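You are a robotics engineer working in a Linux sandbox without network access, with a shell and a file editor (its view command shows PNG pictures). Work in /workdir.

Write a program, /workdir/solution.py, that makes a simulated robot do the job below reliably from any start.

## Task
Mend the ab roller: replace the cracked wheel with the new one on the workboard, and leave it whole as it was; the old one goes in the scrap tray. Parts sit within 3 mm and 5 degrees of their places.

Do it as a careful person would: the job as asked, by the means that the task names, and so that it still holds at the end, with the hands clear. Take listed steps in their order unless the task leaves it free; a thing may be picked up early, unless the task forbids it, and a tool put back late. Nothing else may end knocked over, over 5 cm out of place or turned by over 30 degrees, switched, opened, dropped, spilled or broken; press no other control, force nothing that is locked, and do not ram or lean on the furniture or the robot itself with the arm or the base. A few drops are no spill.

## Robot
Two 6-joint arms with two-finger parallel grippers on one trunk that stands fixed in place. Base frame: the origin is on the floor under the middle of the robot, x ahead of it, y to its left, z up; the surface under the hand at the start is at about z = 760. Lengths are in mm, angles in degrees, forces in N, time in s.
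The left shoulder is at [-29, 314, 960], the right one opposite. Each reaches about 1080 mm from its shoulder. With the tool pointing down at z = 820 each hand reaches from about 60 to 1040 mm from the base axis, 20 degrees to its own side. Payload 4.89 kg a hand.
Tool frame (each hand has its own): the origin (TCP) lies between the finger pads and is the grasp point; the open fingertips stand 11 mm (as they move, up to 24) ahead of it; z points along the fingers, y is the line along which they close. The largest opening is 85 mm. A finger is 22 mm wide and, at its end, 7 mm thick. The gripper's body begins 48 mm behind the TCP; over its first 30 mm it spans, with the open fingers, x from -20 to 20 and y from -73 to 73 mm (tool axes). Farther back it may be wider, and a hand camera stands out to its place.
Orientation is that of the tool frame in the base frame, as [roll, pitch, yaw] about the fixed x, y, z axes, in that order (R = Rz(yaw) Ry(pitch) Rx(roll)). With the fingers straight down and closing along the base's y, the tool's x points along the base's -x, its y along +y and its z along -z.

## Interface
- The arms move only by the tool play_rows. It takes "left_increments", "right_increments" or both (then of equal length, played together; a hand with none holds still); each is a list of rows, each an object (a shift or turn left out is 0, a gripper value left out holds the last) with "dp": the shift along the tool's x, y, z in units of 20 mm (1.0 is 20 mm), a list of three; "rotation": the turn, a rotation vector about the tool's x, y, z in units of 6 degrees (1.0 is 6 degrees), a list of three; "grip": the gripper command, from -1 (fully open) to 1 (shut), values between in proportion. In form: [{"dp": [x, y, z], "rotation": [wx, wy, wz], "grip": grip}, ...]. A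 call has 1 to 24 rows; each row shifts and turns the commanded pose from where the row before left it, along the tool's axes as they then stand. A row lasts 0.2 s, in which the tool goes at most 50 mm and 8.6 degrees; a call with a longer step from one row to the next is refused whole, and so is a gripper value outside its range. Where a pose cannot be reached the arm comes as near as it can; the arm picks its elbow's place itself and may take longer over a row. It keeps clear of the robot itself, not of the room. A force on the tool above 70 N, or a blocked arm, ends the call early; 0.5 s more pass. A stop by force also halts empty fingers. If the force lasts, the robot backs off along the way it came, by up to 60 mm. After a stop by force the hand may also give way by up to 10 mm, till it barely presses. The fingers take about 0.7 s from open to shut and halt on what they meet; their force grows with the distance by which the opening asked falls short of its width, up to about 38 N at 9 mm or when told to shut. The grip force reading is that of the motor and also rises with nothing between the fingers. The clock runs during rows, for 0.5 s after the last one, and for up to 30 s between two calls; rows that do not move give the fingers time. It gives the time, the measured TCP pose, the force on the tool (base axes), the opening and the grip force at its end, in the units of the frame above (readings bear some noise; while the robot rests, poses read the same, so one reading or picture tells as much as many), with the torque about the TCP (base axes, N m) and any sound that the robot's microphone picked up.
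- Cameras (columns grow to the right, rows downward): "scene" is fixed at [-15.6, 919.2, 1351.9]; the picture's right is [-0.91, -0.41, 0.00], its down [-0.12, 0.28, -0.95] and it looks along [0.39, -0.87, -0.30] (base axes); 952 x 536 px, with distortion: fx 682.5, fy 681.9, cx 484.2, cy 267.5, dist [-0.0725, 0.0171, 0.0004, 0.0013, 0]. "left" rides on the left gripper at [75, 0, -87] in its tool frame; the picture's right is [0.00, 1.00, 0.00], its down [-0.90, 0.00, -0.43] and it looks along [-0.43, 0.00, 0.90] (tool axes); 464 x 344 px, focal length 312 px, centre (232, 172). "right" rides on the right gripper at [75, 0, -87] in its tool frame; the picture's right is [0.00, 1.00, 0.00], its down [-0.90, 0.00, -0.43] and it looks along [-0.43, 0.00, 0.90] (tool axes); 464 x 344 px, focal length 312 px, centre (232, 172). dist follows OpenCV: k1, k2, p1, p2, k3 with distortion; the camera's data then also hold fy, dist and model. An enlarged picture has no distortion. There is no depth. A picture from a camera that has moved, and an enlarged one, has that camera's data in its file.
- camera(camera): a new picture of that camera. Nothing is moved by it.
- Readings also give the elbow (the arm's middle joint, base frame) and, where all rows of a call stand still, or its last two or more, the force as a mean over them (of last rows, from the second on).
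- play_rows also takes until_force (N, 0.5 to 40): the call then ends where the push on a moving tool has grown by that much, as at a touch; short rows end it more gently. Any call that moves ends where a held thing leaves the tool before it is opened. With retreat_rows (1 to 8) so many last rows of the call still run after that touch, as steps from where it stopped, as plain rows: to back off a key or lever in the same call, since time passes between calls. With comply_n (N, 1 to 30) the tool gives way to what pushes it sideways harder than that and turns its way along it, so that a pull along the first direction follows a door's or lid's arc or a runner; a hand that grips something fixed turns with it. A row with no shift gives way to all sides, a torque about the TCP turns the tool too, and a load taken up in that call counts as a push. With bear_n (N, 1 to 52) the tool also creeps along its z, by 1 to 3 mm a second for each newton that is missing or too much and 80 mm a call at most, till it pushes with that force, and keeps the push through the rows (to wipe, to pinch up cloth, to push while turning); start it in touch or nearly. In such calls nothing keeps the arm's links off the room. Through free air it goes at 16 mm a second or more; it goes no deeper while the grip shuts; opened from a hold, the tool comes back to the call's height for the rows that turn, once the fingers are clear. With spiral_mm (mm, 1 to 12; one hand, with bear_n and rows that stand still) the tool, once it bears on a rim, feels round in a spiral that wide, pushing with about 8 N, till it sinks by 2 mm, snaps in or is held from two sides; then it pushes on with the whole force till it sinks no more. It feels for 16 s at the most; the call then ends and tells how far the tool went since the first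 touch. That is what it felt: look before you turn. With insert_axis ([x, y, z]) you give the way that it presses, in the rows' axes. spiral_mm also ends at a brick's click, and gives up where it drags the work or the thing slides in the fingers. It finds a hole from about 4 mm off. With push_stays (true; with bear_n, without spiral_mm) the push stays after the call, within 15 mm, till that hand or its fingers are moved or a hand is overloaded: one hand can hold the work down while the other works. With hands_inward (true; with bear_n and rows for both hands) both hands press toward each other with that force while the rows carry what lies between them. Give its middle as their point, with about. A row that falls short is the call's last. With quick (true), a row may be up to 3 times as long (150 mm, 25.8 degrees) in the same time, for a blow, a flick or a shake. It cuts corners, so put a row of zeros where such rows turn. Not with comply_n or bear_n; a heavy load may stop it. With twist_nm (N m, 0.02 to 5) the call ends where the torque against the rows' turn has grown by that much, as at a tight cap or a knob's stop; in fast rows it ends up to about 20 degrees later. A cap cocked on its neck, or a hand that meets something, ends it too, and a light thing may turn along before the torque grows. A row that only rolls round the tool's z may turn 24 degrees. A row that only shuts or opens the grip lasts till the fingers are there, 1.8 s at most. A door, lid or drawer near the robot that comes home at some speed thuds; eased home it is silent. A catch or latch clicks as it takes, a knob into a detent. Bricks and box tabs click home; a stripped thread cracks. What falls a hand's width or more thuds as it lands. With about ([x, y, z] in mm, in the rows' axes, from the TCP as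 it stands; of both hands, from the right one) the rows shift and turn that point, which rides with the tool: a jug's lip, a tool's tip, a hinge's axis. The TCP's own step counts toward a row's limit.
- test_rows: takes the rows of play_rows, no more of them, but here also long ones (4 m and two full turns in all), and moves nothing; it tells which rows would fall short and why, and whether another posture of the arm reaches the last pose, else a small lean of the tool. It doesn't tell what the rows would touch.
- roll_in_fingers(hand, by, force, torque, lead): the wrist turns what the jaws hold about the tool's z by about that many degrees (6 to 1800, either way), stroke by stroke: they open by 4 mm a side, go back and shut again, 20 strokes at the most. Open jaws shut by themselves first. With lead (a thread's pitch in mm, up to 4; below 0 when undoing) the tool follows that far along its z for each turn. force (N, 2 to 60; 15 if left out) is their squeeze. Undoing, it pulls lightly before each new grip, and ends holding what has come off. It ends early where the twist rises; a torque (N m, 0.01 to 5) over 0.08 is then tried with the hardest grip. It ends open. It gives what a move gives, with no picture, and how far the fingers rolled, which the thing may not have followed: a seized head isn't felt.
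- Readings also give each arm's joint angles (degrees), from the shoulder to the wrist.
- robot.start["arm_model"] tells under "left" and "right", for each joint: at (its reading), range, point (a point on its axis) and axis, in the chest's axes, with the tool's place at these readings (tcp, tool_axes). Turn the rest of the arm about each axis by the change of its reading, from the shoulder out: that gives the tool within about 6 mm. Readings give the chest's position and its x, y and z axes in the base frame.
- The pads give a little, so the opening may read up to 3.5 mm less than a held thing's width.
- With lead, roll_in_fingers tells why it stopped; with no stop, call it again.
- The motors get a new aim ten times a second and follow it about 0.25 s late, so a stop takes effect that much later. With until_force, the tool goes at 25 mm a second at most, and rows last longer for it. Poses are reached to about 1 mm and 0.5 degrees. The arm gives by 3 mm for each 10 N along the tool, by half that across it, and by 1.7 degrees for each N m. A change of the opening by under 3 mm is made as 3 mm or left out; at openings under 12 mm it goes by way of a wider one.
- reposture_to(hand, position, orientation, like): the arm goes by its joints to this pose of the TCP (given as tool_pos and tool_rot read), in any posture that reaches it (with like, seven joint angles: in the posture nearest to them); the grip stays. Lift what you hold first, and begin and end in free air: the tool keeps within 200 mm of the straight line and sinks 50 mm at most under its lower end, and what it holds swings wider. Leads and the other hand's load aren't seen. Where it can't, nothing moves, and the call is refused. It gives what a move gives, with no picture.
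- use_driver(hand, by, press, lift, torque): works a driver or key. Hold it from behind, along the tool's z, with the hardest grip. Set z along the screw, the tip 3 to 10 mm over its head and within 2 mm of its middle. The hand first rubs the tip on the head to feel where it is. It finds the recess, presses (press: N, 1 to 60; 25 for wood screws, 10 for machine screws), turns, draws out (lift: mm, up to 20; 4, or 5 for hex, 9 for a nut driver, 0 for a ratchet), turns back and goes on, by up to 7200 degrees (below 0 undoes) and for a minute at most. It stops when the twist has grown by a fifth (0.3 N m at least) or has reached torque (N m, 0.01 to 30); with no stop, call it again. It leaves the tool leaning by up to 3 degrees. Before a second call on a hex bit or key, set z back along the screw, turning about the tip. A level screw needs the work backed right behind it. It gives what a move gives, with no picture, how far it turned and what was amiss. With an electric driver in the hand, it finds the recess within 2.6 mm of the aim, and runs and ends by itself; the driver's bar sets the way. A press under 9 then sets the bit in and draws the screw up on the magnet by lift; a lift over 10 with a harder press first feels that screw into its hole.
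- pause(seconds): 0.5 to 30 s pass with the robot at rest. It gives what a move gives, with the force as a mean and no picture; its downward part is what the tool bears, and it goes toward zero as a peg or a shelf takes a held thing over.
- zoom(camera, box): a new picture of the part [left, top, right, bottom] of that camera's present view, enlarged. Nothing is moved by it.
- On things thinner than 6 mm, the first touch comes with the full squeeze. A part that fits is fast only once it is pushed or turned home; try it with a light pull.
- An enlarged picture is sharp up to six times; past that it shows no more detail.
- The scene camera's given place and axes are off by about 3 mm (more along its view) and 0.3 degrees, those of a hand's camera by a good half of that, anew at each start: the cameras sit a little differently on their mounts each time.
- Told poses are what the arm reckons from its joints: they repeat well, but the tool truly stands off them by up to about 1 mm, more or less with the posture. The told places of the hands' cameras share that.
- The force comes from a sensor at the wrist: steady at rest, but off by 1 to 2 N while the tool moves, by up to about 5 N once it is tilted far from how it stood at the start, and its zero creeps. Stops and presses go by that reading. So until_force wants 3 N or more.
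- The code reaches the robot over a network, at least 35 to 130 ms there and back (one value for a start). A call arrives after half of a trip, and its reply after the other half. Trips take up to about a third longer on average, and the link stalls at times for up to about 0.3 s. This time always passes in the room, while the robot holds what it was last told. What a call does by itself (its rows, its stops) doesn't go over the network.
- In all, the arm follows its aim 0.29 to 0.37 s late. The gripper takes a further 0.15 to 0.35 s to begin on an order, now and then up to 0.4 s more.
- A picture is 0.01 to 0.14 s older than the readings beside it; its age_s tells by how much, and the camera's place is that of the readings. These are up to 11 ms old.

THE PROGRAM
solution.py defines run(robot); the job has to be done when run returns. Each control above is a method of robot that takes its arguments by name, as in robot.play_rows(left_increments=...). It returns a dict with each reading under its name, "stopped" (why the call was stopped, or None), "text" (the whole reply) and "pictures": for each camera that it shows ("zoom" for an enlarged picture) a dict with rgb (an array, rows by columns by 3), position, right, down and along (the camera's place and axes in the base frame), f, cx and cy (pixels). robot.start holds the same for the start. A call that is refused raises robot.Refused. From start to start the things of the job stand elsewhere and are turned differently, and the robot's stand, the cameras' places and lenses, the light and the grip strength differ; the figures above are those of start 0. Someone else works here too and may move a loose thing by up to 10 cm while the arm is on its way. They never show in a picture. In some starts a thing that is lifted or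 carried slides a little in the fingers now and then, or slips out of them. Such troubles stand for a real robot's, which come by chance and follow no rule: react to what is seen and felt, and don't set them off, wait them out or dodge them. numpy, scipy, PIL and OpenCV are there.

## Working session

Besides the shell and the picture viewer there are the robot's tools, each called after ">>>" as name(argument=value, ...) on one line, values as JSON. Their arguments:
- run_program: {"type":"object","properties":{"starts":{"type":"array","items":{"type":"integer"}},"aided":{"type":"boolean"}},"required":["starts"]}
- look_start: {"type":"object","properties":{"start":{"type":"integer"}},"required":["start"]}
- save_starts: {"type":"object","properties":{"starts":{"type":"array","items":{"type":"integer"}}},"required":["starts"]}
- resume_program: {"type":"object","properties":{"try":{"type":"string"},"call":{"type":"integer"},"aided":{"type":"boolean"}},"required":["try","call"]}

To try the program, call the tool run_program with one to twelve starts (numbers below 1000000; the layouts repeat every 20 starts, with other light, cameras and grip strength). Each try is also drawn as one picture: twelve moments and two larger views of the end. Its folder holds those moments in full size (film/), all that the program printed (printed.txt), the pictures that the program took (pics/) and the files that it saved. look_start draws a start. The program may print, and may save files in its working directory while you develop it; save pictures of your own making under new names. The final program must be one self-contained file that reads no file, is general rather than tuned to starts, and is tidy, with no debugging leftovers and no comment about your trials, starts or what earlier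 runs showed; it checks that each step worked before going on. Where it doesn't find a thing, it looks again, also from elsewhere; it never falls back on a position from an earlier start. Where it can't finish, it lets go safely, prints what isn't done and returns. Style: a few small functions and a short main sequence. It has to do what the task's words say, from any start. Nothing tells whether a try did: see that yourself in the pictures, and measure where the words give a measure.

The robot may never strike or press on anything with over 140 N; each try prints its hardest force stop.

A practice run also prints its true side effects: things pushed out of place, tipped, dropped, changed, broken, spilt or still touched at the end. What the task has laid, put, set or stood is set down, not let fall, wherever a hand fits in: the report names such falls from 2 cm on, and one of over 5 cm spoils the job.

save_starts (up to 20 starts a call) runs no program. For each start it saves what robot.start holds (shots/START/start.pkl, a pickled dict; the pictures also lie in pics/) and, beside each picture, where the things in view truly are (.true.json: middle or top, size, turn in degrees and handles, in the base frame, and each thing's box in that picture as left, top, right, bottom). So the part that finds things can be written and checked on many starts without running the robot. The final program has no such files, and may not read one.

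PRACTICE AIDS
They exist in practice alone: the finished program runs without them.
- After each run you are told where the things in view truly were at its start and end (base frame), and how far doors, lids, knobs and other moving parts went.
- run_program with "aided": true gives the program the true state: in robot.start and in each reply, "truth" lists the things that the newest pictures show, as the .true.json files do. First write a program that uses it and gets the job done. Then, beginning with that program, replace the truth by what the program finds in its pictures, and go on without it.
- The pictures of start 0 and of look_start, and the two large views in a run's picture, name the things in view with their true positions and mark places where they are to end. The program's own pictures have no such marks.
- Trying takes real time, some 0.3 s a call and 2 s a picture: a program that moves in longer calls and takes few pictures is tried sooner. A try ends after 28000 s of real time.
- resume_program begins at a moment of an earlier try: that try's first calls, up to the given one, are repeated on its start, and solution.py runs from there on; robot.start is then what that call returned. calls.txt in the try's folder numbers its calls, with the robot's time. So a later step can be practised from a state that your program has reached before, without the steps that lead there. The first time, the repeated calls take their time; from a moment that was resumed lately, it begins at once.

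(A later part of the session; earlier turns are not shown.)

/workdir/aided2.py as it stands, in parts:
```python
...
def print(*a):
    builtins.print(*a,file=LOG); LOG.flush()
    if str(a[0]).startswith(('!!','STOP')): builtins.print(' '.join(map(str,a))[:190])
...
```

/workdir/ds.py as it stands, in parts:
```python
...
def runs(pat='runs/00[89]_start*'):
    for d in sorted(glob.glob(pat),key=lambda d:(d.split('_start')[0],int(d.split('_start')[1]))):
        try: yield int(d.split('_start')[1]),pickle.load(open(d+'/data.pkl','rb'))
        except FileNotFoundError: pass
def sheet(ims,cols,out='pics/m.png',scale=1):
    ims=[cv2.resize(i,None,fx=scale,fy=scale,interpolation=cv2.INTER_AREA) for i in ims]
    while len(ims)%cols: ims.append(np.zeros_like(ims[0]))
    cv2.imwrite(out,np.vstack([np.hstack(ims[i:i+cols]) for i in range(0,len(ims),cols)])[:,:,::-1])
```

View /workdir/pics/m.png

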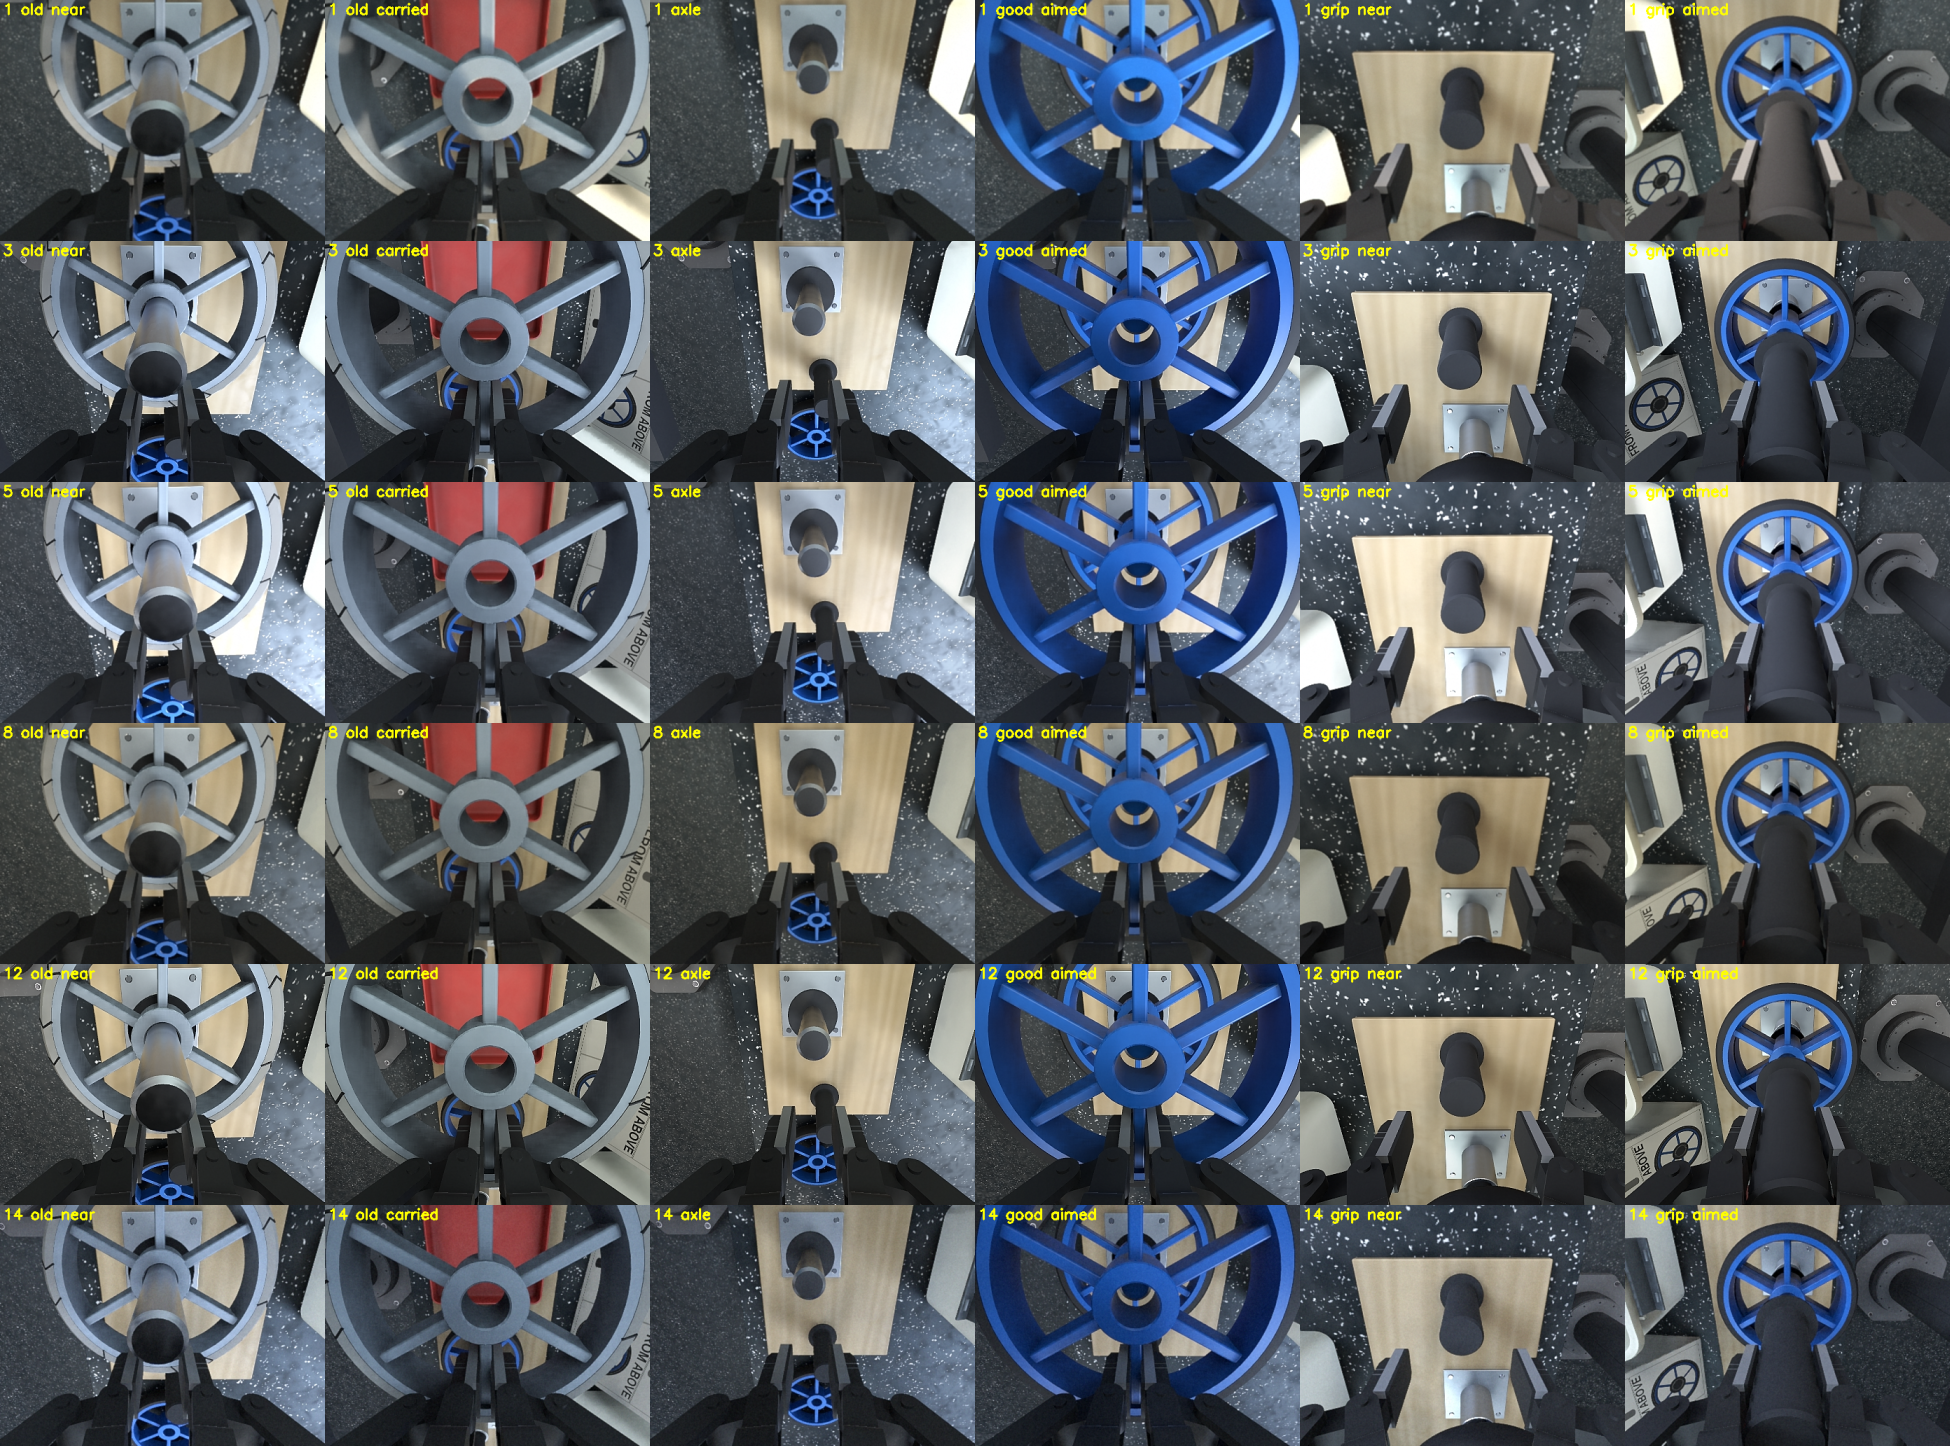

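```bash
cd /workdir && ls && cat lib_head.py && cat aided2.py && cat ds.py vis0.py mont.py
```

```text
aided1.py
aided2.py
ds.py
lib_head.py
mont.py
pics
runs
shots
solution.py
start0
tab.py
vis0.py
import numpy as np, cv2
from scipy.spatial.transform import Rotation as Rot

DOWN = np.diag([-1.0, 1.0, -1.0])
def rz(d): return Rot.from_euler('z', d, degrees=True).as_matrix()
def ry(d): return Rot.from_euler('y', d, degrees=True).as_matrix()
def rx(d): return Rot.from_euler('x', d, degrees=True).as_matrix()

class Arm:
    def __init__(s, robot, side):
        s.robot, s.side, s.r = robot, side, robot.start
    @property
    def p(s): return np.array(s.r[s.side+'_tool_pos'], float)
    @property
    def R(s): return Rot.from_euler('xyz', s.r[s.side+'_tool_rot'], degrees=True).as_matrix()
    def rows(s, p, R=None, step=40, turn=8):
        p0, R0 = s.p, s.R
        R = R0 if R is None else R
        w = Rot.from_matrix(R0.T @ R).as_rotvec(degrees=True)
        d = np.array(p, float) - p0
        n = int(max(1, np.ceil(np.linalg.norm(d)/step), np.ceil(np.linalg.norm(w)/turn)))
        out = []
        for i in range(n):
            Ri = R0 @ Rot.from_rotvec(w*i/n, degrees=True).as_matrix()
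            out.append({'dp': (Ri.T @ d/n/20).tolist(), 'rotation': (w/n/6).tolist()})
        return out
    def play(s, rows, **kw):
        for i in range(0, len(rows), 24):
            s.r = s.robot.play_rows(**{s.side+'_increments': rows[i:i+24]}, **kw)
            if s.r['stopped']: break
        return s.r
    def go(s, p, R=None, step=40, turn=8, **kw):
        s.play(s.rows(p, R, step, turn), **kw)
        s.show('go %s' % np.round(p,1))
        return s.r
    def grip(s, g):
        s.play([{'grip': g}]); s.show('grip %.2f' % g)
    def show(s, m=''):
        r = s.r; k = s.side
        print(m, '| t', r['t'], r[k+'_tool_pos'], r[k+'_tool_rot'], 'F', r[k+'_ft_force'], 'M', r[k+'_moment'], 'w', r[k+'_gripper_width'], r[k+'_gripper_force'], r['stopped'])
def cam_pose(target, R, dist):
    along = R @ np.array([-0.43, 0, 0.903])
    return np.array(target) - along*dist - R @ np.array([75, 0, -87.])
import numpy as np, cv2
from scipy.spatial.transform import Rotation as Rot

DOWN = np.diag([-1.0, 1.0, -1.0])
def rz(d): return Rot.from_euler('z', d, degrees=True).as_matrix()
def ry(d): return Rot.from_euler('y', d, degrees=True).as_matrix()
def rx(d): return Rot.from_euler('x', d, degrees=True).as_matrix()

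class Arm:
    def __init__(s, robot, side):
        s.robot, s.side, s.r = robot, side, robot.start
    @property
    def p(s): return np.array(s.r[s.side+'_tool_pos'], float)
    @property
    def R(s): return Rot.from_euler('xyz', s.r[s.side+'_tool_rot'], degrees=True).as_matrix()
    def rows(s, p, R=None, step=40, turn=8):
        p0, R0 = s.p, s.R
        R = R0 if R is None else R
        w = Rot.from_matrix(R0.T @ R).as_rotvec(degrees=True)
        d = np.array(p, float) - p0
        n = int(max(1, np.ceil(np.linalg.norm(d)/step), np.ceil(np.linalg.norm(w)/turn)))
        out = []
        for i in range(n):
            Ri = R0 @ Rot.from_rotvec(w*i/n, degrees=True).as_matrix()
            out.append({'dp': (Ri.T @ d/n/20).tolist(), 'rotation': (w/n/6).tolist()})
        return out
    def play(s, rows, **kw):
        for i in range(0, len(rows), 24):
            s.r = s.robot.play_rows(**{s.side+'_increments': rows[i:i+24]}, **kw)
            if s.r['stopped']: break
        return s.r
    def go(s, p, R=None, step=40, turn=8, **kw):
        s.play(s.rows(p, R, step, turn), **kw)
        s.show('go %s' % np.round(p,1))
        return s.r
    def grip(s, g):
        s.play([{'grip': g}]); s.show('grip %.2f' % g)
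    def show(s, m=''):
        r = s.r; k = s.side
        print(m, '| t', r['t'], r[k+'_tool_pos'], r[k+'_tool_rot'], 'F', r[k+'_ft_force'], 'M', r[k+'_moment'], 'w', r[k+'_gripper_width'], r[k+'_gripper_force'], r['stopped'])
def cam_pose(target, R, dist):
    along = R @ np.array([-0.43, 0, 0.903])
    return np.array(target) - along*dist - R @ np.array([75, 0, -87.])
import pickle,builtins
LOG=open('log.txt','w')
def print(*a):
    builtins.print(*a,file=LOG); LOG.flush()
    if str(a[0]).startswith(('!!','STOP')): builtins.print(' '.join(map(str,a))[:190])
def u(d): return np.array([np.cos(np.radians(d)), np.sin(np.radians(d)), 0])
class Stop(Exception): pass
def run(robot):
    data=[]
    try: job(robot,data)
    except Stop as e: print('STOPPED',e)
    pickle.dump(data,open('data.pkl','wb'))
def job(robot,data):
    a = Arm(robot, 'right'); l = Arm(robot, 'left')
    Arm.show=lambda s,m='': print('   stop:',m,s.r['stopped'][:150],s.p) if s.r['stopped'] and 'as much as was asked' not in s.r['stopped'] else None
    known={}
    def note(r):
        ws=[t for t in r['truth'] if t['name']=='wheel']
        for t in r['truth']:
            n=t['name']
            if n=='wheel':
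                if 'new' not in known and t['centre'][2]<880: n='new'
                elif 'good' not in known and t['centre'][2]>880: n='good'
                else: n=min([k for k in('new','good') if k in known],key=lambda k:np.linalg.norm(pos(k)-t['centre']) if k!=held[0] else np.linalg.norm(a.p-t['centre'])-44)
            n={'cracked wheel':'old','roller grip':'grip','roller axle':'axle','scrap':'tray'}.get(n,n)
            if n in('new','good','old','grip','axle','tray'):
                if n in known and n!=held[0] and np.linalg.norm(pos(n)-t.get('centre',t.get('top')))>4: print('!! MOVED',n,pos(n),known[n].get('yaw'),'->',t.get('centre',t.get('top')),t.get('yaw'),t.get('tilt'),'t',a.r['t'],'hand',a.p)
                known[n]=t
    held=[None]
    def pos(n): return np.array(known[n].get('centre',known[n].get('top')))
    def pic(label):
        r=robot.camera(camera='right'); note(r)
        data.append(dict(label=label,pic=r['pictures']['right'],p=a.p,R=a.R,w=a.r['right_gripper_width'],truth={k:dict(v) for k,v in known.items()},held=held[0]))
        if held[0]:
            rel=a.R.T@(pos(held[0])-a.p)
            print(label,'in hand',rel.round(1),'tilt',known[held[0]]['tilt'],'yaw',known[held[0]]['yaw'],'w',a.r['right_gripper_width'],'Fz',a.r['right_ft_force'][2],'t',a.r['t'])
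            if a.r['right_gripper_width']<3 or np.linalg.norm(rel)>90:
                n=held[0]; print('!! DROPPED',label,a.p,known[n]['centre'],known[n]['tilt'],known[n]['yaw']); print(a.r['text'][-200:]); held[0]=None
                a.go([a.p[0],a.p[1],1150]); pic('dropped'); robot.camera(camera='scene'); print('!! lies',known[n]['centre'],known[n]['tilt'])
                if n=='grip' or known[n]['tilt']>3 or 'lifted' not in label: raise Stop('drop')
                opening(22); return 'drop'
            if held[0]!='grip' and (abs(rel[2]-13)>2 or abs(rel[0]-42)>2 or known[held[0]]['tilt']>1) or held[0]=='grip' and (abs(rel[2]-17.5)>2.5 or abs(rel[0])>2 or known['grip']['tilt']>1): print('!! slid',label,rel.round(1),known[held[0]]['tilt'])
    def opening(w): a.grip(1-2*w/85)
    note(robot.start)
    c=pos('old')*[1,1,0]
    l.go([400,330,1220],DOWN); a.r=l.r
    Rg=rz(90)@DOWN; R=rz(-90)@DOWN; S=42
    def at(hub,z,az=-90): return np.array([hub[0],hub[1],z])+u(az)*S
    a.go(c+[0,0,1110],Rg); pic('roller')
    a.go(c+[0,0,1016],Rg,step=20); a.grip(1); held[0]='grip'; pic('grip grasped')
    l.r=a.r; l.grip(1)
    Rl = rz(-30) @ ry(-40) @ DOWN
    tcp = c + u(150)*48+[0,0,941] - Rl @ [11,0,24]
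    l.go(tcp+u(150)*60+[0,0,80], Rl); l.go(tcp+[0,0,10], Rl, step=20)
    print('left',l.p,tcp,l.r['left_joint angles'],l.r['left_elbow'])
    l.go(tcp+[0,0,-10], Rl, step=5, until_force=8); a.r=l.r
    f=[]
    for i in range(8):
        a.play([{'dp':[0,0,-3/20]}]); f.append(a.r['right_ft_force'][2])
        if i>1 and f[-1]>-3: break
    print('pull',f)
    a.go(c+[0,0,1100],Rg,step=10); pic('grip lifted')
    l.r=a.r; l.go(tcp+u(150)*60+[0,0,80], Rl); l.go([400,330,1220],DOWN); a.r=l.r
    def lower(n,xy,zc,Rt,label):
        off=a.p-pos(n); t=np.array([xy[0],xy[1],zc])+off
        a.go([t[0],t[1],a.p[2]],Rt); pic(label+' carried')
        off=a.p-pos(n); t=np.array([xy[0],xy[1],zc])+off
        a.go(t+[0,0,25],Rt); pic(label+' low')
        off=a.p-pos(n); t=np.array([xy[0],xy[1],zc])+off
        a.go(t-[0,0,8],Rt,step=4,until_force=4); opening(60 if n=='grip' else 22); note(a.r); held[0]=None
        a.go(a.p+[0,0,70],Rt); known[n]['centre']=[xy[0],xy[1],zc]; pic(label+' placed')
    lower('grip',c+[20,-150,0],827,Rg,'grip')
    a.go([a.p[0],a.p[1],1060]); a.go(at(c,1060),DOWN); opening(22)
    def take(n):
        for i in range(3):
            h=pos(n); az=-90+(known[n]['yaw']+90+30)%60-30; Rt=rz(az)@DOWN
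            a.go(at(h,max(a.p[2],1050) if i==0 else a.p[2],az),Rt); pic(n+' high')
            if np.linalg.norm(pos(n)-h)>4: continue
            a.go(at(h,h[2]+60,az),Rt); pic(n+' near')
            if np.linalg.norm(pos(n)-h)<=4: break
        h=pos(n); a.go(at(h,h[2]+13,az),Rt,step=10,until_force=8)
        a.grip(1); held[0]=n; pic(n+' grasped')
        a.go([a.p[0],a.p[1],1060],Rt,step=10 if h[2]>880 else 30)
        if pic(n+' lifted'): take(n)
    take('good'); lower('good',c+[10,-290,0],775,R,'good'); a.go([a.p[0],a.p[1],1050])
    take('old'); lower('old',pos('tray'),793,R,'old'); a.go([a.p[0],a.p[1],1050])
    def thread(n,zc,Rt):
        if n!='grip' and known[n]['tilt']>1: Rt=Rt@ry(known[n]['tilt']); a.go(a.p,Rt); pic(n+' levelled')
        ax=pos('axle'); a.go([*(ax[:2]+(a.p-pos(n))[:2]),a.p[2]],Rt); pic(n+' over axle')
        for i in range(2):
            d=pos('axle')-pos(n); a.go([*(a.p+d)[:2],a.p[2]+(989+(15 if n!='grip' else 53)+8-pos(n)[2])],Rt); pic(n+' aimed')
        z=a.p[2]+zc-pos(n)[2]
        a.go([*a.p[:2],z-8],Rt,step=5,until_force=5); print('threaded to',a.p[2]-z)
        if a.p[2]-z>6:
            a.r=robot.play_rows(right_increments=[{}]*2,bear_n=8,spiral_mm=4); print('!! spiral',a.p[2]-z,a.r['stopped']); print(a.r['text'][-400:])
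            if a.p[2]-z>6: a.go([*a.p[:2],z-8],Rt,step=5,until_force=8); print('!! then',a.p[2]-z)
        pic(n+' threaded')
        if n=='grip':
            f=[]
            for i in range(12):
                a.play([{'dp':[0,0,2/20]}]); f.append((a.r['right_ft_force'][2],round(a.p[2]-z,1)))
                if 'sound' in a.r['text'] or 'click' in a.r['text']: print([x for x in a.r['text'].split('\n') if 'sound' in x or 'click' in x],a.r.keys())
                if f[-1][0]>44: break
            print('push',f); pic('pushed')
            a.play([{'dp':[0,0,-2/20]}]*(i+3)); print('test pull',a.r['right_ft_force'],a.p[2]-z); pic('pulled')
            a.play([{'dp':[0,0,2/20]}]*2)
        opening(60 if n=='grip' else 22); held[0]=None; known[n]['centre']=[ax[0],ax[1],zc]
        a.go([*a.p[:2],1030 if n!='grip' else 1110],Rt); pic(n+' on')
    a.go(at(c,1050),R); a.go(at(c,1025),R); pic('axle'); a.go(at(c,1050),R)
    take('new'); a.go(a.p,R); thread('new',899,R); a.go([*a.p[:2],1050])
    take('good'); a.go(a.p,R); thread('good',929,R)
    a.go([*a.p[:2],1060]); a.go(c+[0,0,1060],DOWN); a.go(c+[0,0,1060],Rg); opening(60); pic('axle for grip')
    for i in range(3):
        g=pos('grip')*[1,1,0]; a.go(g+[0,0,a.p[2]],Rg); a.go(g+[0,0,930],Rg); pic('grip near')
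        if np.linalg.norm(pos('grip')[:2]-g[:2])<4: break
        a.go([*a.p[:2],1060])
    a.go(g+[0,0,845],Rg,step=10,until_force=8); a.grip(1); held[0]='grip'; pic('grip grasped')
    a.go(g+[0,0,900],Rg); pic('grip raised')
    a.go(g+[0,0,1110],Rg); pic('grip lifted')
    thread('grip',998,Rg)
    print('END',{k:(v.get('centre'),v.get('yaw'),v.get('tilt')) for k,v in known.items()})
import pickle,glob,re,cv2,numpy as np
def runs(pat='runs/00[89]_start*'):
    for d in sorted(glob.glob(pat),key=lambda d:(d.split('_start')[0],int(d.split('_start')[1]))):
        try: yield int(d.split('_start')[1]),pickle.load(open(d+'/data.pkl','rb'))
        except FileNotFoundError: pass
def sheet(ims,cols,out='pics/m.png',scale=1):
    ims=[cv2.resize(i,None,fx=scale,fy=scale,interpolation=cv2.INTER_AREA) for i in ims]
    while len(ims)%cols: ims.append(np.zeros_like(ims[0]))
    cv2.imwrite(out,np.vstack([np.hstack(ims[i:i+cols]) for i in range(0,len(ims),cols)])[:,:,::-1])
import json,cv2,numpy as np
def load(path):
    d=json.load(open(path[:-4]+'.json')); d={k:(np.array(v) if isinstance(v,list) else v) for k,v in d.items()}
    d['rgb']=cv2.imread(path)[:,:,::-1].copy(); return d
def project(p,X):
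    q=(np.asarray(X,float)-p['position'])@np.array([p['right'],p['down'],p['along']]).T
    return q[...,:2]/q[...,2:]*p['f']+[p['cx']-.5,p['cy']-.5]
def rect(p,c,half,res):
    g=np.arange(-half,half+1e-6,res); x,y=np.meshgrid(g,g,indexing='ij')
    uv=project(p,np.stack([x+c[0],y+c[1],0*x+c[2]],-1)).astype(np.float32)
    return cv2.remap(p['rgb'],uv[...,0],uv[...,1],cv2.INTER_CUBIC)
import sys,cv2,numpy as np
out=sys.argv[1]; cols=int(sys.argv[2]); H=int(sys.argv[3]); fs=sys.argv[4:]
ims=[]
for f in fs:
    im=cv2.imread(f); s=H/im.shape[0]
    im=cv2.resize(im,None,fx=s,fy=s,interpolation=cv2.INTER_CUBIC if s>1 else cv2.INTER_AREA)[:H]
    cv2.putText(im,'/'.join(f.split('/')[-3::2])[:-4],(4,14),0,0.45,(0,255,255),1)
    ims.append(im)
W=max(i.shape[1] for i in ims)
ims=[cv2.copyMakeBorder(i,0,H-i.shape[0],0,W-i.shape[1],0) for i in ims]
while len(ims)%cols: ims.append(np.zeros_like(ims[0]))
cv2.imwrite(out,np.vstack([np.hstack(ims[i:i+cols]) for i in range(0,len(ims),cols)]))
```

```bash
cd /workdir && cat > v1.py <<'E'
import ds,cv2,numpy as np
for s,d in ds.runs('runs/009_start5'):
    ims=[]
    for e in d:
        im=e['pic']['rgb'].copy(); cv2.putText(im,e['label'],(4,20),0,0.7,(255,255,0),2); ims.append(im)
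    print(len(ims), d[0]['pic'].keys(), d[0]['truth'])
    ds.sheet(ims[:30],6,'pics/m.png',0.62); ds.sheet(ims[30:],6,'pics/m2.png',0.62)
E
python v1.py
```

```text
51 dict_keys(['position', 'right', 'down', 'along', 'f', 'cx', 'cy', 'age_s', 'rgb']) {'new': {'name': 'wheel', 'centre': [575.0, -120.0, 814.0], 'size': [148.0, 151.0, 30.0], 'yaw': -76.0, 'tilt': 0, 'foot_top_z': [799.0, 829.0]}, 'good': {'name': 'wheel', 'centre': [565.0, -305.0, 929.0], 'size': [148.0, 151.0, 30.0], 'yaw': -90.0, 'tilt': 0, 'foot_top_z': [914.0, 944.0]}, 'grip': {'name': 'roller grip', 'centre': [565.0, -305.0, 998.0], 'size': [49.0, 49.0, 106.0], 'yaw': -90.0, 'tilt': 0, 'foot_top_z': [945.0, 1051.0]}, 'old': {'name': 'cracked wheel', 'centre': [565.0, -305.0, 899.0], 'size': [148.0, 151.0, 30.0], 'yaw': -90.0, 'tilt': 0, 'foot_top_z': [884.0, 914.0]}, 'tray': {'name': 'scrap', 'top': [583.0, 72.0, 778.0], 'size': [174.0, 174.0], 'yaw': -90.0}, 'axle': {'name': 'roller axle', 'centre': [565.0, -305.0, 883.0], 'size': [50.0, 50.0, 211.0], 'yaw': -90.0, 'tilt': 0, 'foot_top_z': [778.0, 989.0]}}
```

View /workdir/pics/m.png

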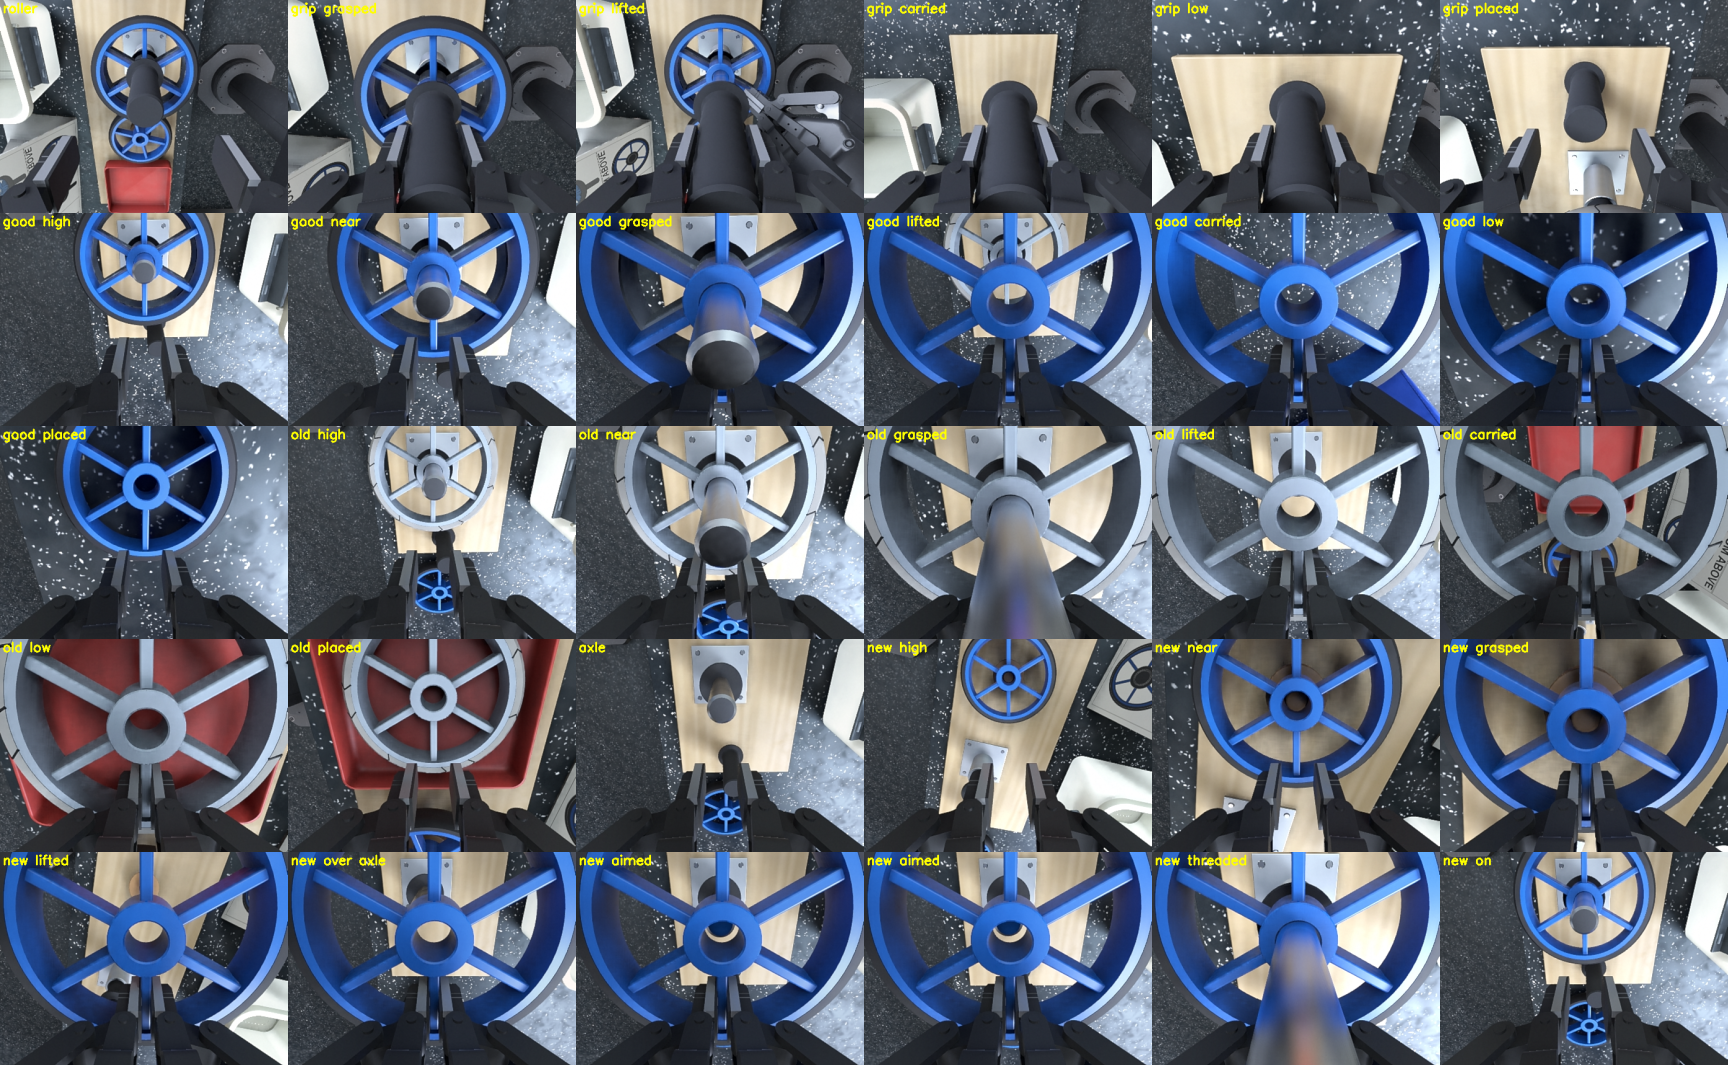

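View /workdir/pics/m2.png

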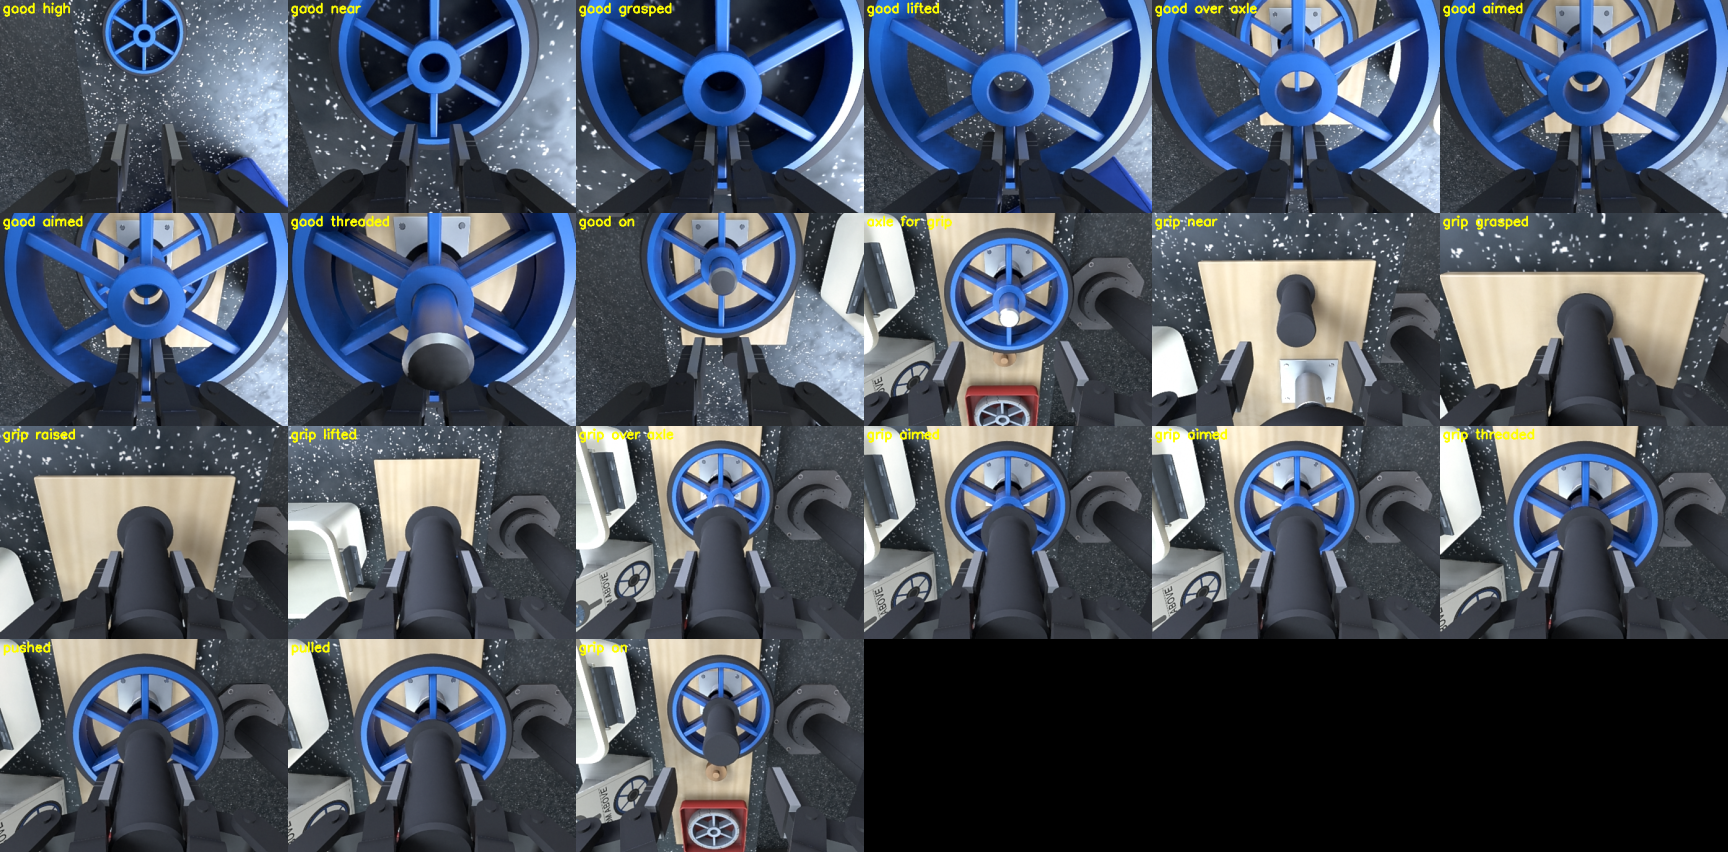

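```bash
cd /workdir && cat > v1.py <<'E'
import ds,cv2,numpy as np
for s,d in ds.runs('runs/009_start5'):
    ims=[]
    for l in ['good near','old near','new near','new over axle']:
        e=[e for e in d if e['label']==l][0]
        ims.append(cv2.resize(e['pic']['rgb'],None,fx=2,fy=2,interpolation=cv2.INTER_CUBIC))
    ds.sheet(ims,2,'pics/m.png',1)
E
python v1.py
```

```text
(no output)
```

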